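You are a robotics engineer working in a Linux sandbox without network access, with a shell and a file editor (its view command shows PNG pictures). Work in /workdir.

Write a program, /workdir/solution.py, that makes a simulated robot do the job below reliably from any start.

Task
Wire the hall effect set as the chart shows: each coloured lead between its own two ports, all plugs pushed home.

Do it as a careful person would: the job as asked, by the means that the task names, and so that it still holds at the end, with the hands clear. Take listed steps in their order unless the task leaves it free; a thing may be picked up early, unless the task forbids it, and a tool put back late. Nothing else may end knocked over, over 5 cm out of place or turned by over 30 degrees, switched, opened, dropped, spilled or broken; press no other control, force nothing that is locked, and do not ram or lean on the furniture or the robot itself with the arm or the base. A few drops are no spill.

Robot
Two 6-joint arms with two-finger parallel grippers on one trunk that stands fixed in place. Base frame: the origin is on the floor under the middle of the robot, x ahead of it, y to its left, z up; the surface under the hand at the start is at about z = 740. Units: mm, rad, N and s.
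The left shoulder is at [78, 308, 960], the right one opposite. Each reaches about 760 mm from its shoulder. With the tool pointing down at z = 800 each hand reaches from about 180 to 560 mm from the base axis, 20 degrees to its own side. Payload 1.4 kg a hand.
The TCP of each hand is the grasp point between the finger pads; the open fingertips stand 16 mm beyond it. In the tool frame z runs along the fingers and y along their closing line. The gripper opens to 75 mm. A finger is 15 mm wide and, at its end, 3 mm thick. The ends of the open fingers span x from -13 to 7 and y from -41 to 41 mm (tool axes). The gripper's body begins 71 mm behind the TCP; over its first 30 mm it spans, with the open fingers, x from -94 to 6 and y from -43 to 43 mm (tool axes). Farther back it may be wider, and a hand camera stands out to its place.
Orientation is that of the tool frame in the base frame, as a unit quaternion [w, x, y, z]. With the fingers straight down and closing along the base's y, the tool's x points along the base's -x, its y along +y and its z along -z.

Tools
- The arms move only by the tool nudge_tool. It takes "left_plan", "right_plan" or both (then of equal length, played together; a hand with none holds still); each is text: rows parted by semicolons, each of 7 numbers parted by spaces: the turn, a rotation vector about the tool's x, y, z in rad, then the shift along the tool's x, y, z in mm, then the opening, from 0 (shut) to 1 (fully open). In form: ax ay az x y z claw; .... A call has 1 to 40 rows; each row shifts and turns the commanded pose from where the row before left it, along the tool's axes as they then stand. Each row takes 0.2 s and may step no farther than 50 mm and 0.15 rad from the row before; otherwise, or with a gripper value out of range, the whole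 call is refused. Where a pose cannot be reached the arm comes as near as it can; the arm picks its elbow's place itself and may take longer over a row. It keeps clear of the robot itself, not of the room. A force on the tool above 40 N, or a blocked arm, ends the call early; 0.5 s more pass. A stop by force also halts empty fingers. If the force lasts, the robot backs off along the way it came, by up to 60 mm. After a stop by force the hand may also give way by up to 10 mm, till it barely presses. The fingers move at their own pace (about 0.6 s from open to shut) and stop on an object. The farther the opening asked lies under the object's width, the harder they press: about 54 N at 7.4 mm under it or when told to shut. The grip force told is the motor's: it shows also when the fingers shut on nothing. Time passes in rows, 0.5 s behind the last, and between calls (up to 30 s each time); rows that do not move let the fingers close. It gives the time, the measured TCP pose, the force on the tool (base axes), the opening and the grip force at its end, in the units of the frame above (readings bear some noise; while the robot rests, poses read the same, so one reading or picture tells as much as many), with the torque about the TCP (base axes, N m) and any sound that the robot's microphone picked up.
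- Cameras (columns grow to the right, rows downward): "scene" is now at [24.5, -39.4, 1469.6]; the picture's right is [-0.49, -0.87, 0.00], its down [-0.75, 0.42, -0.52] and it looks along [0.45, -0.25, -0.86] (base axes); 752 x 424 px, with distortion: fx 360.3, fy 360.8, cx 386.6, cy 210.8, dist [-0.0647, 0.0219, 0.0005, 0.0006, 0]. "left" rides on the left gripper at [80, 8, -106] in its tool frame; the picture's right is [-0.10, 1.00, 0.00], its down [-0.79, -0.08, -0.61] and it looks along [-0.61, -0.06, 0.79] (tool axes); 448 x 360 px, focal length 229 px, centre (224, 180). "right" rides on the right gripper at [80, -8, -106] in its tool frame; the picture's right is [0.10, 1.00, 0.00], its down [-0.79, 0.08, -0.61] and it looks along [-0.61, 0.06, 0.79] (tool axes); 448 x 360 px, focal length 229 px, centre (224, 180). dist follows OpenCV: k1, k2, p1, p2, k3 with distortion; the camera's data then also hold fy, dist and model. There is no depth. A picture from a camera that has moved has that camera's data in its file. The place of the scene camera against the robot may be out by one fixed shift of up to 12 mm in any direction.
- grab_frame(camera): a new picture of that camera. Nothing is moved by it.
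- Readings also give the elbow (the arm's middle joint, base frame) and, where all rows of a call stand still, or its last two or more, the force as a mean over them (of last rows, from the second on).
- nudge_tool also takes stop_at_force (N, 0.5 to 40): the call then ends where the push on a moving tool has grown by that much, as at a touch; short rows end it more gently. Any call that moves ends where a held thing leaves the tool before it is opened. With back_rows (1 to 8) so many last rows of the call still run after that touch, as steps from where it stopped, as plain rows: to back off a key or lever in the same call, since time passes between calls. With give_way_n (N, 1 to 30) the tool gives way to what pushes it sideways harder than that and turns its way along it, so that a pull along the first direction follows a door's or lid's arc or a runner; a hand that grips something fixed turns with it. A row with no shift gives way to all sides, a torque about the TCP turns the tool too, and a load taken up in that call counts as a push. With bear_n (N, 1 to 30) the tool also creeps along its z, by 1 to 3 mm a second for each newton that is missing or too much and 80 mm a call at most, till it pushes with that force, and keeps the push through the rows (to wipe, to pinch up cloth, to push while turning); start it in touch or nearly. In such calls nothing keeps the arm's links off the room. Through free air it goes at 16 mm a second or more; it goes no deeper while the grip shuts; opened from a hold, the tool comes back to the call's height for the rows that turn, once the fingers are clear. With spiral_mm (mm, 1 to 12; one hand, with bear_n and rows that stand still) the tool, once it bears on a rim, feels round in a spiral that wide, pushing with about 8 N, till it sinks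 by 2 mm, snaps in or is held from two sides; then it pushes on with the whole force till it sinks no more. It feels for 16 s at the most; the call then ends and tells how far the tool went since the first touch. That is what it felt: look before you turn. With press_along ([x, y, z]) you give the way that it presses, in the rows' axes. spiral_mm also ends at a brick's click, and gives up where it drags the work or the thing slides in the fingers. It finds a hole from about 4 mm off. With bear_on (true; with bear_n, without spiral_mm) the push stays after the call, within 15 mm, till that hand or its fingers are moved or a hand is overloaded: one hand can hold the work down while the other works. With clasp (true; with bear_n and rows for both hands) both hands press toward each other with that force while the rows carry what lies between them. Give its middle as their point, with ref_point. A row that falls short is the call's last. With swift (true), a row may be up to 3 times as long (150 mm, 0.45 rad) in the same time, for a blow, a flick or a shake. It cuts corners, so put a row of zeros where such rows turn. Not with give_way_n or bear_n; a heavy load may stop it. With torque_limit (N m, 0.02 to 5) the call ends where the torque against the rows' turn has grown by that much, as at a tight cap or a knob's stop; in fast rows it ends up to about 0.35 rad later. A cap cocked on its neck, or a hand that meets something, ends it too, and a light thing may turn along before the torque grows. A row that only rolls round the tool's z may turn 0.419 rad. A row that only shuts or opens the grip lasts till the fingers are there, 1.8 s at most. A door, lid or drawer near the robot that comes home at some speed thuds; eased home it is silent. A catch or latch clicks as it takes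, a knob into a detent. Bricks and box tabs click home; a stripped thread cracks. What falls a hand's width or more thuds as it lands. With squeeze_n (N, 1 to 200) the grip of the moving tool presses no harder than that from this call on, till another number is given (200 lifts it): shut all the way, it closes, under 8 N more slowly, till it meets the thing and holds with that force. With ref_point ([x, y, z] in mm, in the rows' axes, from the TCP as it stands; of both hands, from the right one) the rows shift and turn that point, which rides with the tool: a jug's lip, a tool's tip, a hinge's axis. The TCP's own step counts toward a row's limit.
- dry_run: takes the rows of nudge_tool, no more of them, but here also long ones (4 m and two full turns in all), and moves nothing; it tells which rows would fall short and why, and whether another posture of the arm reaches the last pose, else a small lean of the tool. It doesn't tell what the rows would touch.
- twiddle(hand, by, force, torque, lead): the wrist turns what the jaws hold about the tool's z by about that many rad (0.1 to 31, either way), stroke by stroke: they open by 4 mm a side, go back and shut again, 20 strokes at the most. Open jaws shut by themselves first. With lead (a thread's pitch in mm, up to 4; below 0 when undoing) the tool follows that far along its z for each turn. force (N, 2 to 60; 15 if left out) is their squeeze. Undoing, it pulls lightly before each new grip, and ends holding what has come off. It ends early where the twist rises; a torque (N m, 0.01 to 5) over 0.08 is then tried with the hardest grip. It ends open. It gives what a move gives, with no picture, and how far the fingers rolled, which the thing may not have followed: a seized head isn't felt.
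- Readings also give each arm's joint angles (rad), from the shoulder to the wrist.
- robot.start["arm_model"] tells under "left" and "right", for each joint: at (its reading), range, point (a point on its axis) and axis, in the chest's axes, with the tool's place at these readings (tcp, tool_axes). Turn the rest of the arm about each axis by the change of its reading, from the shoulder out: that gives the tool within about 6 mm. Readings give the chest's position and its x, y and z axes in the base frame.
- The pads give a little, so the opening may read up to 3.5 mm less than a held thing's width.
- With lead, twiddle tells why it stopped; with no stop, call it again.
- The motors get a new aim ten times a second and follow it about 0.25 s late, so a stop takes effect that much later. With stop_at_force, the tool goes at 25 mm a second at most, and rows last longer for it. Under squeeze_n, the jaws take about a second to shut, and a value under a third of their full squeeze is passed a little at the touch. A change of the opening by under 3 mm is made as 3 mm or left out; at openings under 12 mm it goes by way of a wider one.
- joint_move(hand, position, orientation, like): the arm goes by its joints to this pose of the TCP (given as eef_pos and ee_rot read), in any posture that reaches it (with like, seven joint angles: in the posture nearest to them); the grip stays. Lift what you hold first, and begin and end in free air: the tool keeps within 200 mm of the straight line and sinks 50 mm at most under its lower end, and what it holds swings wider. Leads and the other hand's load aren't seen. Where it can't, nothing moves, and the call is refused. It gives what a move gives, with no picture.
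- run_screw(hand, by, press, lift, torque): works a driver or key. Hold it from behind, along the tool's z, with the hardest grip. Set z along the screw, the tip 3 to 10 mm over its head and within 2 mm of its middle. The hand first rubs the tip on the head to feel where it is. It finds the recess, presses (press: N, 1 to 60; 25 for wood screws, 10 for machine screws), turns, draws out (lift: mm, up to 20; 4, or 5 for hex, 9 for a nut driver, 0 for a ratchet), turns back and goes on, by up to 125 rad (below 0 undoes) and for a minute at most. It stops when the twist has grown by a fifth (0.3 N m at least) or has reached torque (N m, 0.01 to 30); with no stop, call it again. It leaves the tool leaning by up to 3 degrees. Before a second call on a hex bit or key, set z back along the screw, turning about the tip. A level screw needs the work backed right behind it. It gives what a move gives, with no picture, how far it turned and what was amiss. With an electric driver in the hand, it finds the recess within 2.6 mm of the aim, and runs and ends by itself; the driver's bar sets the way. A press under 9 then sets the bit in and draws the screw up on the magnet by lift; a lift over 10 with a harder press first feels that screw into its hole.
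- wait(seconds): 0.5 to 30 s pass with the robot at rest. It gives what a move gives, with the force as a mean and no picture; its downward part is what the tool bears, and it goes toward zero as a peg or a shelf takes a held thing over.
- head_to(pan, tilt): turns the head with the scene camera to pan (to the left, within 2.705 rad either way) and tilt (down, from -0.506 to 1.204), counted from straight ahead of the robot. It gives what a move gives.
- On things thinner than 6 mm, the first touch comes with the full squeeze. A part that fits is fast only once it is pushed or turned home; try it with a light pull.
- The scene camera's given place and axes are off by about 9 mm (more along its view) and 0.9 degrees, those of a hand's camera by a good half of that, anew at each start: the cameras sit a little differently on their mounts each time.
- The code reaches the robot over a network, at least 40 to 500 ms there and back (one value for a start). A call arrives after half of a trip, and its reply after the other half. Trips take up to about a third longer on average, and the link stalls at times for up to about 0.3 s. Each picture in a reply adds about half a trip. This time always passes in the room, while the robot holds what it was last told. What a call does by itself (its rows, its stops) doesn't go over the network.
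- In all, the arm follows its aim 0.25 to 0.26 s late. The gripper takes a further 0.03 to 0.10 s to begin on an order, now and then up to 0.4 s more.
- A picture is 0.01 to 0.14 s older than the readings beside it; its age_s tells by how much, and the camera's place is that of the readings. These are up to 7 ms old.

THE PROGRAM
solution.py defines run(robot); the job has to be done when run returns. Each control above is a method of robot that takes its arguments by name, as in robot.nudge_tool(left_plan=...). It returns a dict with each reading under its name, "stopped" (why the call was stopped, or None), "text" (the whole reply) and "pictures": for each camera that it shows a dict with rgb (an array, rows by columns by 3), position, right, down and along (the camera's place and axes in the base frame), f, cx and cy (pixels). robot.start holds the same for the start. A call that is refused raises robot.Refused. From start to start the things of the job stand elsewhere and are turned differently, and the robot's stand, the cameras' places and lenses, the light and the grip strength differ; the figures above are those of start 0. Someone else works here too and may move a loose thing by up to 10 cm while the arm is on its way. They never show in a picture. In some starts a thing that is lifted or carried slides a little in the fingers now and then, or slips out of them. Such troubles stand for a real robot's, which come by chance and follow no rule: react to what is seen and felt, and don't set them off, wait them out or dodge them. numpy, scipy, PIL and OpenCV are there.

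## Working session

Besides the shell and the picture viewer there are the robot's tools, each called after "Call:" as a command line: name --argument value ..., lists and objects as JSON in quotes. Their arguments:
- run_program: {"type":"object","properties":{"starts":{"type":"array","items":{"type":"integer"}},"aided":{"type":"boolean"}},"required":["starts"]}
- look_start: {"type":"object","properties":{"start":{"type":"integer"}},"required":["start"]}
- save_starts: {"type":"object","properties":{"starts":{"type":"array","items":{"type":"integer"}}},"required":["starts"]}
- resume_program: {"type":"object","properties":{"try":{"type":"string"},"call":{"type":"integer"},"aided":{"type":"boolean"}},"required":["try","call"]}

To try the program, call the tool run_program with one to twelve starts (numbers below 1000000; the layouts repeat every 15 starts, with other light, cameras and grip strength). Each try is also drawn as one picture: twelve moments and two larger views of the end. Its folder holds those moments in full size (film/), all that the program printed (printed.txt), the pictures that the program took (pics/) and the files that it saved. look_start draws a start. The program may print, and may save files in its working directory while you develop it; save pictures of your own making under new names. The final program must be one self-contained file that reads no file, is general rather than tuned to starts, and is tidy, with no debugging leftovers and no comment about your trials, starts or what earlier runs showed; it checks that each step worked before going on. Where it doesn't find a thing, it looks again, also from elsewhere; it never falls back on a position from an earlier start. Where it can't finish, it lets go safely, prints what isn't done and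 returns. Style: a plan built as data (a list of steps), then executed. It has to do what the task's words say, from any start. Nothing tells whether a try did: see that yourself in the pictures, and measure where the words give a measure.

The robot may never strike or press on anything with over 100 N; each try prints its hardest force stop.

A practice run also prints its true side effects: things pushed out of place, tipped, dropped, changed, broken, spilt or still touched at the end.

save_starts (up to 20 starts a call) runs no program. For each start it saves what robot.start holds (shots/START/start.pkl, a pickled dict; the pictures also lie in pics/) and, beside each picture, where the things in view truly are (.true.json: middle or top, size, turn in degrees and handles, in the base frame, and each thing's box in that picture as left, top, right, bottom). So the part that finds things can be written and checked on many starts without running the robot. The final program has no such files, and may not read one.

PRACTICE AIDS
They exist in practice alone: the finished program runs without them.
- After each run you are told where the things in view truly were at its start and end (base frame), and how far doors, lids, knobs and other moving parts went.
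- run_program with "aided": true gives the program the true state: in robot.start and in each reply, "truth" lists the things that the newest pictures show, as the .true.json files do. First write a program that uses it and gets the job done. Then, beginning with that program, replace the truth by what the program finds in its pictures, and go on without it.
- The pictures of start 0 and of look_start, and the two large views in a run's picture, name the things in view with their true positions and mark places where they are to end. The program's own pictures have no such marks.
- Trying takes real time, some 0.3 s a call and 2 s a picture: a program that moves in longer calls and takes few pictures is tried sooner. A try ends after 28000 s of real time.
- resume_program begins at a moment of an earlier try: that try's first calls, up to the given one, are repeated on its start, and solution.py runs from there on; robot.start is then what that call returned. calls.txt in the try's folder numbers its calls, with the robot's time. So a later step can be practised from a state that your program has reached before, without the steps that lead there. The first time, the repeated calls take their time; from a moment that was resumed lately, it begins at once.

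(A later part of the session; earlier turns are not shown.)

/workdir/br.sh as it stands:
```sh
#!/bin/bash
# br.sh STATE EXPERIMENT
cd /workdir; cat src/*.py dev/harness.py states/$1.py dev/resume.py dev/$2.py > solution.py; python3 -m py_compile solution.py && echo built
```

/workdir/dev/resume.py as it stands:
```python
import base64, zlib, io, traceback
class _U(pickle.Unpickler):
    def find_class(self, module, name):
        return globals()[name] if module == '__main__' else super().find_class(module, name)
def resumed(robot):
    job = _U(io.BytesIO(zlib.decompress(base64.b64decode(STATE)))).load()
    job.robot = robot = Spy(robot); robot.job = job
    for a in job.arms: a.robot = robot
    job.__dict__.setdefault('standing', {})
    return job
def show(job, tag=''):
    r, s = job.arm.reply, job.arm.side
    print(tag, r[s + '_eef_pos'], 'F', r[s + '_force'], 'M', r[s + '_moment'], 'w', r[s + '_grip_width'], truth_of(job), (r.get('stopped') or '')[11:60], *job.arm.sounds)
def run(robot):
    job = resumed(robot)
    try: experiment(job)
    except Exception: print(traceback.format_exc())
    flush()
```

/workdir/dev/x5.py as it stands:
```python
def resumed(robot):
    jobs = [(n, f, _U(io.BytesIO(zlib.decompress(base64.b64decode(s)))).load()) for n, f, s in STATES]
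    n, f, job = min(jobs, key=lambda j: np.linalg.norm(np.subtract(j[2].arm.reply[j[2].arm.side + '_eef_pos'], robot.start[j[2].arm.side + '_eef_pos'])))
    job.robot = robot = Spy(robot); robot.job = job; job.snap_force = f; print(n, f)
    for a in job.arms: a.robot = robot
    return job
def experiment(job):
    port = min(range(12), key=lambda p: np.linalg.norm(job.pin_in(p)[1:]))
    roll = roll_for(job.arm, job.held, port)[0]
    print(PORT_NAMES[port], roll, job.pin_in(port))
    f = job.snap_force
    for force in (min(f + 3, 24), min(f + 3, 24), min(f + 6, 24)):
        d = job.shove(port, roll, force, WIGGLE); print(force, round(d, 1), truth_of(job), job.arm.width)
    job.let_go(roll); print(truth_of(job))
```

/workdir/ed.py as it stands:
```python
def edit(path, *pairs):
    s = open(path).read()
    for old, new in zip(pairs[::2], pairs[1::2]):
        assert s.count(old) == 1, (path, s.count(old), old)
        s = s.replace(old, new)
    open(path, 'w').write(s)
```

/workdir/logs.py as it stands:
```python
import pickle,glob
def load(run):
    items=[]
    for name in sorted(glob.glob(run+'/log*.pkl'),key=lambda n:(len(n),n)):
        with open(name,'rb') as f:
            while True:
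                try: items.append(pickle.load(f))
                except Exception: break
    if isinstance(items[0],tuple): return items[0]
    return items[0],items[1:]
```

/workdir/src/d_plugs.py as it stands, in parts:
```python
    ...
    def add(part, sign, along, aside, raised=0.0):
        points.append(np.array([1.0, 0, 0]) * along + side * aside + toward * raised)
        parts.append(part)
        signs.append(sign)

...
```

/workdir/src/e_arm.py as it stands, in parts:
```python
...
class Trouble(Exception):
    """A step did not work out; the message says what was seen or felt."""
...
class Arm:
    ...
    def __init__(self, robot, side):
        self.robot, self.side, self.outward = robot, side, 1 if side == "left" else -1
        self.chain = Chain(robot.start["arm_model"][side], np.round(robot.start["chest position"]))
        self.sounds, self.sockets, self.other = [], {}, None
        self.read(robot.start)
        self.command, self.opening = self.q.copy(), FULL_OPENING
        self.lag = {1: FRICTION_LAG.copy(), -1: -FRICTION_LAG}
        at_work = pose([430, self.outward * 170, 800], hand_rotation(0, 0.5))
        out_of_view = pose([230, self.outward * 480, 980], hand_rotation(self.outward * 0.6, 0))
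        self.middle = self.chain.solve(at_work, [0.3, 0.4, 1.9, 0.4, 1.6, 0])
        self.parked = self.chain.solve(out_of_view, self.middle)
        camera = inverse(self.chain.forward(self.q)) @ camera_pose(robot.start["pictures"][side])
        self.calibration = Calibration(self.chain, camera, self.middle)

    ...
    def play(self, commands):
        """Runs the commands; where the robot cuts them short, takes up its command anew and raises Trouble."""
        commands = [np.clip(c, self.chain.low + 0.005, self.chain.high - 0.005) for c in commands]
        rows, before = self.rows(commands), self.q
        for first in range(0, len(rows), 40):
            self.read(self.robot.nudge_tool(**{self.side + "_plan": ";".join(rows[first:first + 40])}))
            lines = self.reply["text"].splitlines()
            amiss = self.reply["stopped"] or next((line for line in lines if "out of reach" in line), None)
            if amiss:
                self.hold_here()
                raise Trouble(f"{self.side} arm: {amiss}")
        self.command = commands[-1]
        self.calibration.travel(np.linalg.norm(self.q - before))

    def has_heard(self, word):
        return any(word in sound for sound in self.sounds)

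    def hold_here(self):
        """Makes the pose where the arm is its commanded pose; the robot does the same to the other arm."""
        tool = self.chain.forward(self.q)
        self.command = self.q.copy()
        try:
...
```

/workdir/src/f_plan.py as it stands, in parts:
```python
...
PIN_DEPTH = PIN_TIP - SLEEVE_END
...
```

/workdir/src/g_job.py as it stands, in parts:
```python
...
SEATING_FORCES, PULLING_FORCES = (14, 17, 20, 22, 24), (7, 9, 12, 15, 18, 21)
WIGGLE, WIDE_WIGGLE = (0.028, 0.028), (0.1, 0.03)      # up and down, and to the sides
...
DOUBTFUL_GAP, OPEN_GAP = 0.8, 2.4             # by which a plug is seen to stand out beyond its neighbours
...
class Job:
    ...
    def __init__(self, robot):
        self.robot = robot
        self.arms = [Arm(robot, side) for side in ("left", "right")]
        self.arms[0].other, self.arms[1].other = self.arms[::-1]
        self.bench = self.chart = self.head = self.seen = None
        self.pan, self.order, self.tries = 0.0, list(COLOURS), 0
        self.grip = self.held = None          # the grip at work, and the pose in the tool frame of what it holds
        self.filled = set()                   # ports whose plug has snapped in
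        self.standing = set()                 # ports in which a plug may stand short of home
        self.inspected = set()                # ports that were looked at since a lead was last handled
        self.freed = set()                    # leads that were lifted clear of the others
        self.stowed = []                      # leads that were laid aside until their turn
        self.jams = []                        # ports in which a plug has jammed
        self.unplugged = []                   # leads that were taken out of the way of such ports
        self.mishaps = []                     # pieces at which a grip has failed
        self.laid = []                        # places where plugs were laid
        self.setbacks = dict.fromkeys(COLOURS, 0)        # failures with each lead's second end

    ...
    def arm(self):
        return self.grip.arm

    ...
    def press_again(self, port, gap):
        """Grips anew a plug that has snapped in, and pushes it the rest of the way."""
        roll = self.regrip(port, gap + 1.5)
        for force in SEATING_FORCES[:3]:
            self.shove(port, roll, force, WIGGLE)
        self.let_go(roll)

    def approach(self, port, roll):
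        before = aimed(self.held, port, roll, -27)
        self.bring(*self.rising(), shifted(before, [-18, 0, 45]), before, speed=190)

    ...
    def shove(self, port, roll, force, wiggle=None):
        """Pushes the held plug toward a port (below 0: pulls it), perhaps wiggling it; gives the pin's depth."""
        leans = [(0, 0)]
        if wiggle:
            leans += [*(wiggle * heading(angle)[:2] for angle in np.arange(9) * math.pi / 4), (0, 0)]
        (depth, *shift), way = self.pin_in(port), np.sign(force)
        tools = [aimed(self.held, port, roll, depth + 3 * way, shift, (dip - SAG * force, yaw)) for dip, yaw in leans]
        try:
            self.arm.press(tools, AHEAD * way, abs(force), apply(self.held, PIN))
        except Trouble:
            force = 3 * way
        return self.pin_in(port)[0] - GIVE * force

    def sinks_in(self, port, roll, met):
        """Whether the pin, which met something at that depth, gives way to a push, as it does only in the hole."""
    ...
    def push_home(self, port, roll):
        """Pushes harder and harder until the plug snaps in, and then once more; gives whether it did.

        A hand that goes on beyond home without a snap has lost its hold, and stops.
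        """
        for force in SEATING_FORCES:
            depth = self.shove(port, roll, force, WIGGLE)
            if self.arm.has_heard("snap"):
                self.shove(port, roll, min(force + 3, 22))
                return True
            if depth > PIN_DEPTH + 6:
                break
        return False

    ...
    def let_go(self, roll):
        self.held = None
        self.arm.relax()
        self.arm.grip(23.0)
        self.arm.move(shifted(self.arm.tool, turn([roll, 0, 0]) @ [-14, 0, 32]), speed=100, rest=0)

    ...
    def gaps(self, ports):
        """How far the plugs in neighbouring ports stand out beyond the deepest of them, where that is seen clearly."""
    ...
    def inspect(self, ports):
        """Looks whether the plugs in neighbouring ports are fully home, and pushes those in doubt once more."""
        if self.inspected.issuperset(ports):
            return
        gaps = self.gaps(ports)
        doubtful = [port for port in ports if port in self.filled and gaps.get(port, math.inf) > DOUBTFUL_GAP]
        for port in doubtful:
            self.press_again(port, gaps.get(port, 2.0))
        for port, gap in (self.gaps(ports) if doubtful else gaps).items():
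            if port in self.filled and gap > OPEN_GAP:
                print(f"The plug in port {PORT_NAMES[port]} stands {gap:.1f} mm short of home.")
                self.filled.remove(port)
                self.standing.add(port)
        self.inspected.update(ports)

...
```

```bash
cd /workdir; sed -n 1,110p src/f_plan.py; ls runs/043_start119 runs/043_start119/film | head -30
```

```text
# ---------------------------------------------------------------- choosing grips and places

BEST_TILT, PLUG_TILTS, CORD_TILTS = 0.5, (0.5, 0.6, 0.4, 0.7, 0.3), (0.25, 0.45)
PIN = AHEAD * PIN_TIP
PIN_DEPTH = PIN_TIP - SLEEVE_END
DROOP = 1.0                   # mm by which a plug sinks in the fingers once it is lifted
NEAREST_CAMERA = 196.0        # mm ahead of the trunk's axis that a low hand's camera has to stay


def hand_is_clear(tool, opening, filled, margin=4.0):
    """Whether the hand keeps off the boxes and off the plugs in the filled ports."""
    shares = np.linspace(0, 1, 6)[:, None, None]
    lower = np.vstack([FINGER_END[:4], FINGER_ROOT[:4]])
    upper = np.vstack([FINGER_END[[6, 7, 4, 5]], FINGER_ROOT[[7, 5, 6, 4]]])
    finger = (lower * shares + upper * (1 - shares)).reshape(-1, 3)
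    camera = grid([62, 98], [-24, 24], [-122, -90])
    x, y, z = apply(tool, np.vstack([on_finger(finger, opening, 1), on_finger(finger, opening, -1), PALM, camera])).T
    sample_card = 45 * ((np.abs(y) < 25) & (x > 25))
    boxes = (x > -margin) & (np.abs(y) < ROW_END + margin) & (z < BOX_HEIGHT + margin + sample_card)
    plugs = [(np.abs(y - PORTS[port, 1]) < 9) & (x > -75) & (z < PORT_HEIGHT + 9) for port in filled]
    return not (boxes.any() or np.any(plugs))


class Grip:
    """A way for an arm to take a lying plug or cord: from behind, or backward, with the hand on the pin's side."""

    def __init__(self, arm, piece, tilt, backward=False):
        self.arm, self.piece, self.tilt, self.backward = arm, piece, tilt, backward
        self.aside, self.opening, self.risk = 0.0, 2 * piece.radius + 11, 0.0
        if piece.lead:
            self.along, self.cost = 0.0, 4.5 + 2 * tilt + backward + piece.lead / 70
        else:
            self.along = 5.0 if backward else -11.0 - 15 * max(BEST_TILT - tilt, 0)
            self.cost = 6 * abs(tilt - BEST_TILT) + 1.5 * backward

    def tool(self, raised=0.0):
        """The tool's pose with the fingertips so far over the table."""
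        rotation = hand_rotation(self.piece.yaw + math.pi * self.backward, self.tilt)
        x, y, _ = apply(self.piece.frame, [self.along, self.aside, 0])
        return pose([x, y, raised - (rotation @ FINGER_TIP)[2]], rotation)

    def held(self, tool=None):
        """The piece's pose in the tool frame once the fingers, standing on the table, have taken and lifted it."""
        tool = self.tool() if tool is None else shifted(tool, -UP * apply(tool, BETWEEN_TIPS)[2])
        lying = inverse(tool) @ shifted(self.piece.frame, -UP * DROOP)
        axis, side = unit(lying[:3, 0] * [1, 0, 1]), LEFT * np.sign(lying[1, 1])
        return pose(lying[:3, 3] * [1, 0, 1], np.array([axis, side, np.cross(axis, side)]).T)

    def moved_to(self, piece):
        """The grip as it stands when the hand has laid what it holds there."""
        moved = copy.copy(self)
        moved.piece, moved.aside, moved.opening = piece, 0.0, 2 * piece.radius + 9
        return moved

    def is_possible(self, filled):
        arm = self.arm
        if not hand_is_clear(self.tool(), self.opening, filled):
            return False
        joints = [arm.solve(self.tool(raised)) for raised in (-4, 60)]
        if any(q is None for q in joints):
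            return False
        self.cost += 3 * max(1.0 - joints[0][2], 0) + 0.5 * abs(joints[0][5])
        return apply(arm.chain.forward(arm.calibration.reading(joints[0], 0)), arm.mount[:3, 3])[0] > NEAREST_CAMERA

    def avoid(self, view, shares, slop):
        """Shifts and narrows the grip away from other cords; gives the risk of pinching one that remains."""
        alongs, asides, radius = np.arange(-34, 35.0), np.arange(-22, 23.0), self.piece.radius
        points = grid(alongs, asides, [CORD_RADIUS + 0.5 - self.piece.position[2]]).reshape(len(alongs), len(asides), 3)
        around = clutter(view, shares, self.piece, points, slop)

        def finger_risk(under, way, gap):
            swept = (way * asides > radius) * np.clip((gap + 2 - way * asides) / slop + 1, 0, 1)
            return 10 * np.max(around * under * swept) + 6 * math.exp((radius - gap) / 1.7) + 0.02 * gap

        options, gaps = [], radius + np.array([2.5, 3.5, 5, 7])
        for shift in (0, -3, -6, 3, 7) if self.backward or self.piece.lead else (0, -3, -6):
            forward = (alongs - self.along - shift) * (-1 if self.backward else 1)
            under = np.clip(np.minimum(forward + 2, 12 - forward) / slop + 1, 0, 1)[:, None]
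            sides = [min((finger_risk(under, way, gap), gap) for gap in gaps) for way in (1, -1)]
            options.append((sides[0][0] + sides[1][0] + 0.1 * abs(shift), shift, sides[0][1], sides[1][1]))
        risk, shift, left, right = min(options)
        self.along, self.aside, self.opening = self.along + shift, (left - right) / 2, left + right
        return risk + 3 * around[np.abs(alongs) < 14][:, np.abs(asides) < 3].mean(axis=1).max()


def distinct(grips):
    """The first of these grips for each piece, arm and side."""
    firsts = {}
    for grip in grips:
        firsts.setdefault((grip.piece, grip.arm, grip.backward), grip)
    return firsts.values()


def aimed(held, port, roll, depth, shift=(0.0, 0.0), lean=(0.0, 0.0)):
    """The tool's pose with the held plug's pin so deep in a port, rolled about the pin and leant about its tip."""
    return pose(PORTS[port] + [depth, *shift], turn([0, *lean]) @ turn([roll, 0, 0])) @ pose(-PIN) @ inverse(held)


def roll_for(arm, held, port):
    """The roll toward its own side with which an arm reaches a port at ease, and its cost; None if it cannot."""
    options = []
    for roll in -arm.outward * np.array([0.0, 0.2, 0.4, 0.55]):
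        if 0.24 < held[2, 0] < 0.74 and hand_is_clear(aimed(held, port, roll, PIN_DEPTH), 11, [], 0.0):
            joints = arm.solve(aimed(held, port, roll, PIN_DEPTH + 6))
            if joints is not None and joints[2] > 0.75:
                options.append((4 * abs(roll) + 12 * max(1.1 - joints[2], 0), roll))
    return min(options)[::-1] if options else None

runs/043_start119:
calls.txt
film
film.png
log.pkl
printed.txt
solution.py

runs/043_start119/film:
00_0s.png
01_23s.png
02_63s.png
03_92s.png
04_116s.png
05_169s.png
06_213s.png
07_301s.png
08_376s.png
09_468s.png
10_650s.png
11_693s.png
```

```bash
cd /workdir && head -5 runs/040_start141/calls.txt | cut -c1-300; grep -c "" runs/040_start141/calls.txt; grep -n -i "limit\|40 N" runs/040_start141/calls.txt runs/039_start132/calls.txt runs/040_start147/calls.txt | cut -c1-200; cat runs/040_start141/printed.txt | head; grep -h "force on the tool passed" runs/0{28,30,34,38}_*/printed.txt | wc -l
```

```text
1 3.1 s nudge_tool
2 5.6 s nudge_tool
3 7.2 s head_to
4 7.5 s grab_frame
5 8.2 s dry_run
601
green lead: the green plug at -152, 199, turned 61 lies too close to another cord
green lead: the green plug at -187, 136, turned -101 lies too close to another cord
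green lead: the green plug at -187, 141, turned -102 lies too close to another cord
green lead: the hand is held back by 23 mm
green lead: the green plug at -151, 143, turned -91 lies too close to another cord
green lead: left arm: stopped in row 19 (left hand): the force on the tool passed its limit at 40 N (the readings are from after the stop); the commanded pose is now the measured one
green lead: left arm cannot reach [-207.  283.   32.]
44
```

```bash
cd /workdir && for r in runs/0{28,30,34,38}_*; do grep -A3 "force on the tool passed" $r/printed.txt | grep "home\|MOVED" | sed "s|^|${r:5} |" | cut -c1-150; done; grep -h "^    home" runs/0{28,30,34,38}_*/printed.txt | grep -o "[0-9]*:[0-9.-]*!" | awk -F: 'NR%2==1{print $1}' | sort | uniq -c
```

```text
028_start55     home 14:16.7(-4) 17:16.9(-4) 20:17.1(-3) 22:17.8(-2) 24:17.8(-3) UNSEATED
028_start55 blue lead: the plug stands in port LO short of home
028_start62     home 14:11.8(-8) 17:12.3(-8) 20:11.5(-8) 22:12.0(-8) 24:11.9(-8) UNSEATED
028_start62     home 14:12.4(-8) 17:12.6(-7) 20:12.9(-7) 22:12.7(-7) 24:12.8(-7) UNSEATED
028_start62     home 14:9.0(-12) 17:10.4(-11) 20:9.7(-11) 22:10.8(-10) 24:10.7(-10) UNSEATED
028_start63     home 14:12.2(-6) 17:12.3(-6) 20:12.6(-6) 22:12.7(-6) 24:12.6(-6) UNSEATED
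028_start63 blue lead: the plug stands in port LO short of home
030_start65     home 14:23.4(4) 17:23.8(4) 20:24.4(5) 22:25.3(6) 24:24.9(5) UNSEATED
030_start65     home 14:23.6(5) 17:23.7(5) 20:24.3(6) 22:24.5(6) 24:24.3(6) UNSEATED
030_start65     home 14:12.2 17:13.4 20:13.0 22:13.4 24:13.5 UNSEATED
030_start65 green lead: the plug stands in port GUARD short of home
030_start67     home 14:14.6(-5) 17:15.3(-4) 20:15.3(-4) 22:15.4(-4) 24:15.5(-4) UNSEATED
030_start67 red lead: the plug stands in port 1 short of home
030_start69     home 14:9.9 17:10.2 20:10.7 22:10.3 24:10.3 UNSEATED
030_start69 green lead: the plug stands in port SHIELD short of home
034_start98     home 14:12.5 17:14.7 20:18.5 22:18.2 24:18.2 UNSEATED
034_start98 green lead: the plug stands in port SHIELD short of home
038_start117     home 14:9.2(-5) 17:9.5(-4) 20:12.7!(-1) 22:12.7!(-1)
038_start117     MOVED #417 white PROBE None -> [542.0, -122.0, 776.0]
038_start119     home 14:10.2(-7) 17:10.6(-6) 20:11.1(-6) 22:10.9(-6) 24:11.2(-6) UNSEATED
038_start119 white lead: the plug stands in port PROBE short of home
038_start119     home 14:13.8(-6) 17:14.6(-5) 20:15.2(-4) 22:15.1(-4) 24:18.1!(-1) 22:18.4!(-1)
038_start119     MOVED #433 white PROBE None -> [542.0, -223.0, 775.0]
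038_start120     home 14:13.4(-4) 17:17.3!(0) 20:17.3!(0)
    269 14
    138 17
    111 20
     46 22
     17 24
```

```bash
cd /workdir && for r in runs/0{22,23,25,28,30,34,38}_*; do [ -f $r/printed.txt ] || continue; f=$(grep "^    home" $r/printed.txt | while read l; do echo "$l" | grep -o "[0-9]*:[0-9.-]*!" | head -1 | cut -d: -f1; done | sort -n | tr '\n' ' '); u=$(grep -c UNSEATED $r/printed.txt); m=$(echo $f | tr ' ' '\n' | awk '{s+=$1}END{printf "%.1f", s/(NR+1e-9)}'); echo "$m ${r:5} $f uns $u"; done | sort -rn | head -16
```

```text
18.6 025_start46 14 14 14 17 17 17 20 22 22 22 22 22  uns 1
18.4 028_start53 14 14 14 17 17 17 20 20 20 22 22 24  uns 0
18.2 028_start54 14 14 14 14 17 17 20 20 20 22 22 24  uns 0
18.1 030_start67 14 14 14 17 17 17 20 20 20 20 22 22  uns 1
18.1 023_start34 14 14 14 14 17 20 20 20 20 20 22 22  uns 1
18.0 028_start57 14 14 14 14 17 17 20 20 20 20 22 24  uns 0
17.9 025_start48 14 14 14 14 14 17 20 20 22 22 22 22  uns 1
17.9 023_start38 14 14 14 14 17 17 17 20 22 22 22 22  uns 3
17.9 022_start34 14 14 14 17 17 17 20 20 20 22 22  uns 1
17.8 038_start122 14 14 14 14 14 17 17 20 20 22 24 24  uns 0
17.8 028_start63 14 14 14 14 17 17 17 17 22 22 22 24  uns 3
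17.8 023_start36 14 14 14 14 17 17 20 20 20 20 22 22  uns 0
17.8 022_start38 14 14 14 14 17 17 20 20 20 20 22 22  uns 3
17.7 034_start96 14 14 14 14 14 14 20 20 20 22 22 24  uns 0
17.7 023_start35 14 14 14 14 14 17 20 20 20 22 22 22  uns 1
17.6 034_start95 14 14 14 14 17 17 17 20 20 20 20 24  uns 0
```

```bash
cd /workdir && sed -i 's/for force in (min(f + 3, 24), min(f + 3, 24), min(f + 6, 24)):/for force in (min(f, 20), min(f, 20), min(f + 3, 22)):/' dev/x5.py && ./br.sh short x5
```

```text
built
```

Call:
resume_program --try "034_start98" --call 175 --aided true

```text
start 98: the program ran to its end; ended at 308 s after 9 calls; force stops 0; side effects: none; picture: runs/048_start98/film.png
truly, at the start (base frame, mm): blue lead middle [336.0, 244.0, 744.0]; blue plug middle [427.0, 331.0, 745.0], turned -65.0 degrees; blue plug middle [455.0, 248.0, 746.0], turned -64.0 degrees; red lead middle [386.0, 180.0, 743.0]; red plug middle [508.0, 211.0, 745.0], turned -94.0 degrees; red plug middle [492.0, 128.0, 745.0], turned -95.0 degrees; white lead middle [354.0, 108.0, 743.0]; white plug middle [471.0, 74.0, 745.0], turned -125.0 degrees; white plug middle [422.0, 6.0, 745.0], turned -126.0 degrees; black lead middle [379.0, -113.0, 743.0]; black plug middle [492.0, -65.0, 745.0], turned -87.0 degrees; black plug middle [496.0, -150.0, 745.0], turned -87.0 degrees; yellow lead middle [261.0, -199.0, 743.0]; yellow plug middle [372.0, -146.0, 746.0], turned -86.0 degrees; yellow plug middle [378.0, -235.0, 745.0], turned -86.0 degrees; green lead middle [319.0, -302.0, 743.0]
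truly, at the end (base frame, mm): blue lead middle [333.0, 252.0, 743.0]; blue plug middle [427.0, 331.0, 745.0], turned -65.0 degrees; blue plug middle [454.0, 251.0, 746.0], turned -75.0 degrees; red lead middle [437.0, 102.0, 757.0]; red plug middle [543.0, 185.0, 776.0], turned -90.0 degrees; red plug middle [543.0, 7.0, 776.0], turned -90.0 degrees; white lead middle [353.0, 106.0, 743.0]; white plug middle [470.0, 74.0, 746.0], turned -125.0 degrees; white plug middle [422.0, 6.0, 746.0], turned -126.0 degrees; black lead middle [507.0, 59.0, 774.0]; black plug middle [543.0, 140.0, 776.0], turned 91.0 degrees; yellow lead middle [379.0, -109.0, 743.0]; green lead middle [319.0, -302.0, 743.0]; wiring chart middle [748.0, -22.0, 911.0], turned -88.0 degrees
034_98_175 14
OUT- 0.55 [10.35 -1.34  2.38]
14 10.8 ([543.0, 140.0, 776.0], 88.0, 89) 9.4
14 10.4 ([543.0, 140.0, 776.0], 88.0, 89) 9.4
17 11.0 ([543.0, 140.0, 776.0], 89.0, 89) 9.4
([543.0, 140.0, 776.0], 91.0, 90)
```

Call:
resume_program --try "034_start93" --call 118 --aided true

```text
start 93: the program ran to its end; ended at 195 s after 9 calls; force stops 0; side effects: none; picture: runs/049_start93/film.png
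truly, at the start (base frame, mm): blue lead middle [238.0, 185.0, 741.0]; blue plug middle [329.0, 267.0, 745.0], turned -68.0 degrees; blue plug middle [360.0, 189.0, 745.0], turned -68.0 degrees; red lead middle [347.0, 86.0, 743.0]; red plug middle [460.0, 133.0, 745.0], turned -88.0 degrees; red plug middle [463.0, 48.0, 745.0], turned -88.0 degrees; white lead middle [318.0, -42.0, 743.0]; white plug middle [436.0, 4.0, 745.0], turned -85.0 degrees; white plug middle [428.0, -80.0, 745.0], turned -87.0 degrees; black lead middle [357.0, -64.0, 743.0]; black plug middle [478.0, -45.0, 745.0], turned -102.0 degrees; black plug middle [459.0, -129.0, 745.0], turned -98.0 degrees; yellow lead middle [329.0, -241.0, 743.0]; yellow plug middle [440.0, -190.0, 745.0], turned -86.0 degrees; yellow plug middle [447.0, -275.0, 745.0], turned -86.0 degrees; green lead middle [337.0, -288.0, 743.0]
truly, at the end (base frame, mm): blue lead middle [238.0, 185.0, 741.0]; blue plug middle [329.0, 267.0, 745.0], turned -68.0 degrees; blue plug middle [360.0, 189.0, 745.0], turned -68.0 degrees; red lead middle [436.0, 146.0, 757.0]; red plug middle [543.0, 235.0, 776.0], turned -90.0 degrees; red plug middle [543.0, 57.0, 776.0], turned -90.0 degrees; white lead middle [326.0, -27.0, 742.0]; white plug middle [437.0, 4.0, 746.0], turned -93.0 degrees; white plug middle [444.0, -55.0, 746.0], turned -90.0 degrees; black lead middle [425.0, 60.0, 753.0]; black plug middle [543.0, 190.0, 775.0], turned -89.0 degrees; black plug middle [450.0, -128.0, 746.0], turned -152.0 degrees; yellow lead middle [329.0, -241.0, 743.0]; yellow plug middle [440.0, -190.0, 745.0], turned -86.0 degrees; yellow plug middle [447.0, -275.0, 745.0], turned -86.0 degrees; green lead middle [337.0,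 -288.0, 743.0]
034_93_118 20
OUT- -0.0 [13.44 -0.36  0.19]
20 14.2 ([543.0, 190.0, 776.0], -90.0, 91) 10.0
20 14.0 ([543.0, 190.0, 776.0], -90.0, 91) 10.0
22 13.9 ([543.0, 190.0, 775.0], -89.0, 92) 10.0
([543.0, 190.0, 775.0], -89.0, 91)
```

```bash
cd /workdir && python3 - <<'EOF'
from logs import load
st,LOG=load('runs/038_start117')
print({l['reply']['stopped'][l['reply']['stopped'].index(':'):] for l in LOG if l['kind']=='call' and l['reply'].get('stopped')})
EOF
cat ed.py
```

```text
{': the force on the tool passed its limit at 40 N (the readings are from after the stop); the commanded pose is now the measured one', ': the arm was blocked; the commanded pose is now the measured one', ': the arm was blocked (hand on something outside); the commanded pose is now the measured one'}
def edit(path, *pairs):
    s = open(path).read()
    for old, new in zip(pairs[::2], pairs[1::2]):
        assert s.count(old) == 1, (path, s.count(old), old)
        s = s.replace(old, new)
    open(path, 'w').write(s)
```

```bash
cd /workdir && cat > an27.py <<'EOF'
# stop reasons of the pushes from the snap on, against the plug's true depth
import sys,re,collections
from logs import load
C=collections.Counter()
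for run in sys.argv[1:]:
    try: st,LOG=load(run)
    except Exception: continue
    short={int(m[1]) for s in open(f'{run}/printed.txt') if (m:=re.match(r'\s+MOVED #(\d+) (\w+) (\S+) None',s))}
    calls=[l for l in LOG if l['kind']=='call' and l['name']=='nudge_tool']
    def why(l):
        s=l['reply'].get('stopped') or ''
        return 'force' if 'limit' in s else re.search(r'blocked( \(.*?\))?',s)[0] if 'blocked' in s else '-'
    for i,l in enumerate(calls):
        if 'snap' in l['reply']['text']:
            bad=any(0<=n-l['call']<=6 for n in short)
            C[bad,why(l),why(calls[i+1])]+=1
for k,v in sorted(C.items()): print(k,v)
EOF
python3 an27.py runs/038_* runs/034_*
```

```text
(False, 'blocked', '-') 210
(False, 'blocked', 'blocked') 69
(False, 'blocked (hand on something outside)', '-') 5
(False, 'blocked (hand on something outside)', 'blocked (hand on something outside)') 1
(True, 'blocked', '-') 1
(True, 'blocked', 'blocked') 3
(True, 'blocked (hand on something outside)', 'blocked (hand on something outside)') 1
(True, 'blocked (hand on something outside)', 'force') 1
(True, 'force', 'blocked (hand on something outside)') 1
```

```bash
cd /workdir && cat > an28.py <<'EOF'
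# stop reasons through each push_home in which the hand bore on something
import sys,re
from logs import load
for run in sys.argv[1:]:
    try: st,LOG=load(run)
    except Exception: continue
    def why(l):
        s=l['reply'].get('stopped') or ''
        return 'F' if 'limit' in s else 'H' if 'hand on' in s else 'o' if 'blocked (' in s else 'b' if 'blocked' in s else '-'
    calls=[]
    for l in LOG:
        if l['kind']=='call' and l['name']=='nudge_tool': calls.append(l)
        if l['kind']=='home':
            w=[why(c) for c in calls[-len(l['seq']):]]
            if set(w)&set('FHo'): print(run[5:],l['colour'],l['port'],*[a+b for a,b in zip(l['seq'],w)])
EOF
python3 an28.py runs/038_* runs/034_* runs/030_* runs/028_*
```

```text
038_start112 yellow 9 14:14.0(-4)b 17:18.7(-2)b 20:19.2!(-2)H 22:19.3!(-2)H
038_start114 blue 7 14:16.2!(0)H 17:15.6!(0)-
038_start114 green 3 14:15.2!H 17:15.9!-
038_start115 blue 7 14:14.4!(0)H 17:16.8!(0)-
038_start117 white 8 14:9.2(-5)b 17:9.5(-4)b 20:12.7!(-1)F 22:12.7!(-1)H
038_start119 white 8 14:10.2(-7)b 17:10.6(-6)H 20:11.1(-6)b 22:10.9(-6)F 24:11.2(-6)F
038_start119 white 8 14:13.8(-6)b 17:14.6(-5)b 20:15.2(-4)b 22:15.1(-4)b 24:18.1!(-1)H 22:18.4!(-1)F
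034_start88 blue 7 14:16.1!(0)H 17:16.2!(0)-
034_start95 green 0 14:11.9b 17:15.2!H 20:15.1!-
034_start96 red 1 14:13.3(-4)b 17:15.9(-2)b 20:16.8!(-1)H 22:16.6!(-1)H
034_start98 green 3 14:12.5b 17:14.7b 20:18.5H 22:18.2F 24:18.2F
030_start65 white 8 14:23.4(4)b 17:23.8(4)b 20:24.4(5)H 22:25.3(6)b 24:24.9(5)F
030_start65 white 8 14:23.6(5)H 17:23.7(5)H 20:24.3(6)H 22:24.5(6)H 24:24.3(6)F
030_start65 green 0 14:12.2b 17:13.4H 20:13.0F 22:13.4H 24:13.5F
030_start67 red 4 14:14.6(-5)b 17:15.3(-4)b 20:15.3(-4)F 22:15.4(-4)F 24:15.5(-4)F
030_start69 green 3 14:9.9H 17:10.2H 20:10.7F 22:10.3F 24:10.3F
030_start73 yellow 5 14:15.4!(-1)H 17:15.2!(-1)-
030_start73 blue 7 14:15.8(-2)b 17:16.7!(-1)H 20:16.8!(-1)H
030_start74 blue 7 14:15.4!(-1)b 17:15.2!(-1)H
028_start55 blue 7 14:13.7!(0)H 17:16.1!(0)-
028_start55 blue 10 14:16.7(-4)H 17:16.9(-4)H 20:17.1(-3)H 22:17.8(-2)H 24:17.8(-3)F
028_start59 green 0 14:14.7!H 17:13.9!-
028_start60 blue 7 14:16.7!(-1)H 17:16.0!(0)-
028_start60 yellow 5 14:15.7!(-1)H 17:15.9!(-1)-
028_start62 red 4 14:11.8(-8)H 17:12.3(-8)H 20:11.5(-8)F 22:12.0(-8)F 24:11.9(-8)F
028_start62 red 4 14:12.4(-8)H 17:12.6(-7)H 20:12.9(-7)F 22:12.7(-7)F 24:12.8(-7)F
028_start62 red 4 14:9.0(-12)H 17:10.4(-11)H 20:9.7(-11)F 22:10.8(-10)H 24:10.7(-10)F
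028_start63 blue 10 14:12.2(-6)H 17:12.3(-6)H 20:12.6(-6)b 22:12.7(-6)F 24:12.6(-6)H
```

```bash
cd /workdir && python3 - <<'EOF'
from ed import edit
edit('src/e_arm.py',
'''        self.sounds, self.sockets, self.other = [], {}, None
''','''        self.sounds, self.stop, self.sockets, self.other = [], "", {}, None
''',
'''            amiss = self.reply["stopped"] or next((line for line in lines if "out of reach" in line), None)
            if amiss:
                self.hold_here()
                raise Trouble(f"{self.side} arm: {amiss}")
''','''            self.stop = self.reply["stopped"] or next((line for line in lines if "out of reach" in line), "")
            if self.stop:
                self.hold_here()
                raise Trouble(f"{self.side} arm: {self.stop}")
''',
'''        return any(word in sound for sound in self.sounds)
''','''        return any(word in sound for sound in self.sounds)

    def was_stopped_by(self, *causes):
        """Whether the robot named one of these causes when it cut the last move short."""
        return any(cause in self.stop for cause in causes)
''')
edit('src/g_job.py',
'''        self.inspected = set()                # ports that were looked at since a lead was last handled
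''','''        self.bumped = set()                   # ports at which the hand itself, not the plug, may have borne the push
        self.inspected = set()                # ports that were looked at since a lead was last handled
''',
'''        for force in SEATING_FORCES[:3]:
            self.shove(port, roll, force, WIGGLE)
        self.let_go(roll)
''','''        for force in SEATING_FORCES[:3]:
            self.shove(port, roll, force, WIGGLE)
            if self.arm.was_stopped_by("force"):
                break
        self.bumped.discard(port)
        self.let_go(roll)
''',
'''        except Trouble:
            force = 3 * way
''','''        except Trouble:
            force = 3 * way
        if self.arm.was_stopped_by("force", "hand on"):
            self.bumped.add(port)
''',
'''        A hand that goes on beyond home without a snap has lost its hold, and stops.
''','''        It gives up where the hand is overloaded, or has lost its hold and goes on beyond home without a snap.
''',
'''                self.shove(port, roll, min(force + 3, 22))
                return True
            if depth > PIN_DEPTH + 6:
''','''                self.shove(port, roll, min(force, 22), WIGGLE)
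                return True
            if depth > PIN_DEPTH + 6 or self.arm.was_stopped_by("force"):
''',
'''        doubtful = [port for port in ports if port in self.filled and gaps.get(port, math.inf) > DOUBTFUL_GAP]
        for port in doubtful:
            self.press_again(port, gaps.get(port, 2.0))
''','''        doubtful = [port for port in ports
                    if port in self.filled and (port in self.bumped or gaps.get(port, math.inf) > DOUBTFUL_GAP)]
        for port in doubtful:
            self.press_again(port, max(gaps.get(port, 2.0), 1.0))
''')
EOF
awk 'length>120' src/*.py; ./b.sh m1; rm -rf keep/src_050; cp -r src keep/src_050
```

```text
built
```

Call:
run_program --starts '[148,149,150,151,152,153,154,155,156,157,158,159]' --aided true

```text
start 148: the program ran to its end; ended at 856 s after 498 calls; force stops 0; side effects: none; picture: runs/050_start148/film.png
truly, at the start (base frame, mm): blue lead middle [273.0, 139.0, 742.0]; blue plug middle [345.0, 238.0, 745.0], turned -56.0 degrees; blue plug middle [392.0, 168.0, 745.0], turned -56.0 degrees; red lead middle [379.0, 57.0, 743.0]; red plug middle [471.0, 120.0, 745.0], turned -83.0 degrees; red plug middle [511.0, 38.0, 745.0], turned -79.0 degrees; white lead middle [392.0, 41.0, 743.0]; white plug middle [521.0, 67.0, 745.0], turned -92.0 degrees; white plug middle [490.0, -7.0, 745.0], turned -95.0 degrees; black lead middle [369.0, -70.0, 743.0]; black plug middle [489.0, -93.0, 745.0], turned -121.0 degrees; black plug middle [445.0, -166.0, 745.0], turned -121.0 degrees; yellow lead middle [369.0, -357.0, 743.0]; yellow plug middle [466.0, -284.0, 745.0], turned -68.0 degrees; yellow plug middle [492.0, -364.0, 745.0], turned -76.0 degrees; green lead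 middle [344.0, -470.0, 743.0]
truly, at the end (base frame, mm): blue lead middle [439.0, -272.0, 766.0]; blue plug middle [543.0, -355.0, 776.0], turned 90.0 degrees; blue plug middle [543.0, -178.0, 776.0], turned -90.0 degrees; red lead middle [436.0, 46.0, 757.0]; red plug middle [543.0, 135.0, 776.0], turned -90.0 degrees; red plug middle [543.0, -43.0, 776.0], turned -90.0 degrees; white lead middle [458.0, -305.0, 760.0]; white plug middle [543.0, -400.0, 776.0], turned -90.0 degrees; white plug middle [543.0, -223.0, 776.0], turned -90.0 degrees; black lead middle [443.0, -21.0, 758.0]; black plug middle [543.0, 90.0, 776.0], turned -90.0 degrees; black plug middle [543.0, -133.0, 776.0], turned -90.0 degrees; yellow lead middle [447.0, -193.0, 760.0]; yellow plug middle [543.0, -310.0, 776.0], turned -90.0 degrees; yellow plug middle [543.0, -88.0, 776.0], turned 89.0 degrees; green lead middle [438.0, 98.0, 766.0]
                                                                                                                                                                                                                                                                                                                                                                                                                                                                                                                                                                                                                                                                                                                                                                                                                                                                                                                                                                                                                                                                                                                                                                                                                                                                                                                                                                                                                                                                                                                    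                                                                                                                                                                                                                                                                                                                                                                                                                                                                                                                                                                                                                                                                                                                                                                                                                                                                                                                                                                                                                                                  
FILLED 12 time 856 calls 498

start 149: the program ran to its end; ended at 814 s after 493 calls; force stops 0; side effects: none; picture: runs/050_start149/film.png
truly, at the start (base frame, mm): blue lead middle [259.0, 91.0, 742.0]; blue plug middle [338.0, 184.0, 745.0], turned -61.0 degrees; blue plug middle [380.0, 110.0, 745.0], turned -61.0 degrees; red lead middle [293.0, -35.0, 744.0]; red plug middle [392.0, 35.0, 745.0], turned -75.0 degrees; red plug middle [415.0, -47.0, 745.0], turned -76.0 degrees; white lead middle [351.0, -49.0, 743.0]; white plug middle [468.0, -10.0, 745.0], turned -92.0 degrees; white plug middle [463.0, -95.0, 745.0], turned -92.0 degrees; black lead middle [388.0, -243.0, 743.0]; black plug middle [509.0, -223.0, 745.0], turned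 -101.0 degrees; black plug middle [492.0, -307.0, 745.0], turned -100.0 degrees; yellow lead middle [308.0, -212.0, 743.0]; yellow plug middle [427.0, -180.0, 745.0], turned -94.0 degrees; yellow plug middle [418.0, -264.0, 745.0], turned -99.0 degrees; green lead middle [249.0, -418.0, 742.0]
truly, at the end (base frame, mm): blue lead middle [436.0, -266.0, 757.0]; blue plug middle [543.0, -178.0, 776.0], turned -90.0 degrees; blue plug middle [543.0, -355.0, 776.0], turned -90.0 degrees; red lead middle [436.0, 47.0, 757.0]; red plug middle [543.0, 135.0, 776.0], turned -90.0 degrees; red plug middle [543.0, -43.0, 776.0], turned -90.0 degrees; white lead middle [436.0, -312.0, 758.0]; white plug middle [543.0, -223.0, 776.0], turned -90.0 degrees; white plug middle [543.0, -400.0, 776.0], turned -90.0 degrees; black lead middle [442.0, -22.0, 759.0]; black plug middle [543.0, 90.0, 776.0], turned -90.0 degrees; black plug middle [543.0, -133.0, 776.0], turned -90.0 degrees; yellow lead middle [443.0, -199.0, 759.0]; yellow plug middle [543.0, -88.0, 776.0], turned -90.0 degrees; yellow plug middle [543.0, -310.0, 776.0], turned -90.0 degrees; green lead middle [444.0, 101.0, 771.0]
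                                                                                                                                                                                                                                                                                                                                                                                                                                                                                                                                                                                                                                                                                                                                                                                                                                                                                                                                                                                                                                                                                                                                                                                                                                                                                                                                                                                                                                                                                                                                                                                                                                                                                                                                                                                                                                                                                                                                                                                                                                                                                                                                                                                                                                                                                                                                                                                                                                                                                                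                                                                      
FILLED 12 time 814 calls 493

start 150: the program ran to its end; ended at 833 s after 486 calls; force stops 1, the hardest at 40 N; side effects: none; picture: runs/050_start150/film.png
truly, at the start (base frame, mm): blue lead middle [335.0, 130.0, 743.0]; blue plug middle [448.0, 176.0, 745.0], turned -88.0 degrees; blue plug middle [450.0, 91.0, 745.0], turned -88.0 degrees; red lead middle [342.0, 29.0, 743.0]; red plug middle [463.0, 48.0, 745.0], turned -101.0 degrees; red plug middle [446.0, -35.0, 745.0], turned -101.0 degrees; white lead middle [318.0, -25.0, 743.0]; white plug middle [436.0, 4.0, 745.0], turned -97.0 degrees; white plug middle [426.0, -81.0, 745.0], turned -97.0 degrees; black lead middle [395.0, -143.0, 743.0]; black plug middle [510.0, -101.0, 745.0], turned -91.0 degrees; black plug middle [509.0, -186.0, 745.0], turned -91.0 degrees; yellow lead middle [289.0, -243.0, 743.0]; yellow plug middle [408.0, -271.0, 745.0], turned -124.0 degrees; yellow plug middle [361.0, -342.0, 746.0], turned -123.0 degrees; green lead middle [376.0, -367.0, 743.0]
truly, at the end (base frame, mm): blue lead middle [476.0, -276.0, 765.0]; blue plug middle [543.0, -178.0, 776.0], turned -90.0 degrees; blue plug middle [543.0, -355.0, 776.0], turned -90.0 degrees; red lead middle [436.0, 49.0, 757.0]; red plug middle [543.0, 135.0, 776.0], turned -90.0 degrees; red plug middle [543.0, -43.0, 776.0], turned -90.0 degrees; white lead middle [436.0, -312.0, 758.0]; white plug middle [543.0, -222.0, 776.0], turned -91.0 degrees; white plug middle [543.0, -400.0, 776.0], turned -90.0 degrees; black lead middle [442.0, -22.0, 758.0]; black plug middle [543.0, 90.0, 776.0], turned -90.0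 degrees; black plug middle [543.0, -133.0, 776.0], turned -90.0 degrees; yellow lead middle [444.0, -197.0, 756.0]; yellow plug middle [543.0, -87.0, 776.0], turned -90.0 degrees; yellow plug middle [543.0, -310.0, 776.0], turned -90.0 degrees; green lead middle [436.0, 89.0, 758.0]
                                                                                                                                                                                                                                                                                                                                                                                                                                                                                                                                                                                                                                                                                                                                                                                                                                                                                                                                                                                                                                                                                                                                                                                                                                                                                                                                                                                                                                                                                                                                                                                                                                                                                                                                                                                                                                                                                                                                                                                                                                                                                                                                                                                                   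                                                                                                                                                                                                                                                                                                                                                                   
FILLED 12 time 833 calls 486

start 151: the program ran to its end; ended at 1196 s after 702 calls; force stops 4, the hardest at 40 N; side effects: none; picture: runs/050_start151/film.png
truly, at the start (base frame, mm): blue lead middle [303.0, 270.0, 743.0]; blue plug middle [404.0, 339.0, 745.0], turned -76.0 degrees; blue plug middle [424.0, 256.0, 745.0], turned -76.0 degrees; red lead middle [293.0, 134.0, 743.0]; red plug middle [390.0, 207.0, 745.0], turned -74.0 degrees; red plug middle [414.0, 125.0, 745.0], turned -74.0 degrees; white lead middle [299.0, 14.0, 743.0]; white plug middle [415.0, 51.0, 745.0], turned -93.0 degrees; white plug middle [412.0, -34.0, 745.0], turned -93.0 degrees; black lead middle [253.0, -126.0, 743.0]; black plug middle [370.0, -88.0, 745.0], turned -92.0 degrees; black plug middle [366.0, -173.0, 745.0], turned -92.0 degrees; yellow lead middle [321.0, -278.0, 743.0]; yellow plug middle [438.0, -242.0, 745.0], turned -93.0 degrees; yellow plug middle [433.0, -327.0, 745.0], turned -93.0 degrees; green lead middle [328.0, -394.0, 743.0]
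truly, at the end (base frame, mm): blue lead middle [423.0, -222.0, 766.0]; blue plug middle [493.0, -128.0, 776.0], turned -90.0 degrees; blue plug middle [493.0, -305.0, 776.0], turned 90.0 degrees; red lead middle [387.0, 95.0, 755.0]; red plug middle [493.0, 185.0, 776.0], turned -90.0 degrees; red plug middle [493.0, 7.0, 776.0], turned -90.0 degrees; white lead middle [386.0, -260.0, 759.0]; white plug middle [493.0, -173.0, 776.0], turned -90.0 degrees; white plug middle [493.0, -350.0, 776.0], turned -90.0 degrees; black lead middle [421.0, 27.0, 770.0]; black plug middle [493.0, 140.0, 776.0], turned 91.0 degrees; black plug middle [493.0, -82.0, 776.0], turned -90.0 degrees; yellow lead middle [394.0, -149.0, 757.0]; yellow plug middle [493.0, -38.0, 776.0], turned -90.0 degrees; yellow plug middle [493.0, -260.0, 776.0], turned -90.0 degrees; green lead middle [406.0, 144.0, 763.0]
                                                                                                                                                                                                                                                                                                                                                                                                                                                                                                                                                                                                                                                                                                                                                                                                                                                                                                                                                                                                                                                                                                                                                                                                                                                                                                                                                                                                                                                                                                                                                     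                                                                                                                                                                                                                                                                                                                                                                                                                                                                                                                                                                                                                                                                                                                                                                                                                                                                                                                                                                                                                
FILLED 12 time 1196 calls 702

start 152: the program ran to its end; ended at 871 s after 480 calls; force stops 0; side effects: none; picture: runs/050_start152/film.png
truly, at the start (base frame, mm): blue lead middle [269.0, 215.0, 742.0]; blue plug middle [370.0, 283.0, 745.0], turned -77.0 degrees; blue plug middle [390.0, 200.0, 745.0], turned -77.0 degrees; red lead middle [337.0, 72.0, 743.0]; red plug middle [436.0, 144.0, 745.0], turned -72.0 degrees; red plug middle [459.0, 64.0, 745.0], turned -79.0 degrees; white lead middle [366.0, 59.0, 743.0]; white plug middle [481.0, 103.0, 745.0], turned -90.0 degrees; white plug middle [480.0, 17.0, 745.0], turned -85.0 degrees; black lead middle [385.0, -69.0, 743.0]; black plug middle [494.0, -15.0, 745.0], turned -84.0 degrees; black plug middle [503.0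, -99.0, 745.0], turned -84.0 degrees; yellow lead middle [309.0, -154.0, 743.0]; yellow plug middle [431.0, -154.0, 745.0], turned -110.0 degrees; yellow plug middle [402.0, -233.0, 745.0], turned -110.0 degrees; green lead middle [321.0, -292.0, 743.0]
truly, at the end (base frame, mm): blue lead middle [507.0, -187.0, 775.0]; blue plug middle [543.0, -78.0, 776.0], turned -90.0 degrees; blue plug middle [543.0, -255.0, 776.0], turned -90.0 degrees; red lead middle [437.0, 146.0, 754.0]; red plug middle [543.0, 235.0, 776.0], turned -90.0 degrees; red plug middle [543.0, 57.0, 776.0], turned -90.0 degrees; white lead middle [457.0, -210.0, 762.0]; white plug middle [543.0, -123.0, 776.0], turned 90.0 degrees; white plug middle [543.0, -300.0, 776.0], turned 90.0 degrees; black lead middle [443.0, 76.0, 758.0]; black plug middle [543.0, 190.0, 776.0], turned -90.0 degrees; black plug middle [543.0, -33.0, 776.0], turned -90.0 degrees; yellow lead middle [443.0, -97.0, 757.0]; yellow plug middle [543.0, 12.0, 776.0], turned -90.0 degrees; yellow plug middle [543.0, -210.0, 776.0], turned -90.0 degrees; green lead middle [477.0, 207.0, 771.0]
                                                                                                                                                                                                                                                                                                                                                                                                                                                                                                                                                                                                                                                                                                                                                                                                                                                                                                                                                                                                                                                                                                                                                                                                                                                                                       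                                                                                                                                                                                                                                                                                                                                                                                                                                                                                                                                                                                                                                                                                                                                                                                                                                                                                                                                                                                                                                                                                                                                                                                                                                                                               
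FILLED 12 time 871 calls 480

start 153: the program ran to its end; ended at 697 s after 445 calls; force stops 1, the hardest at 40 N; side effects: none; picture: runs/050_start153/film.png
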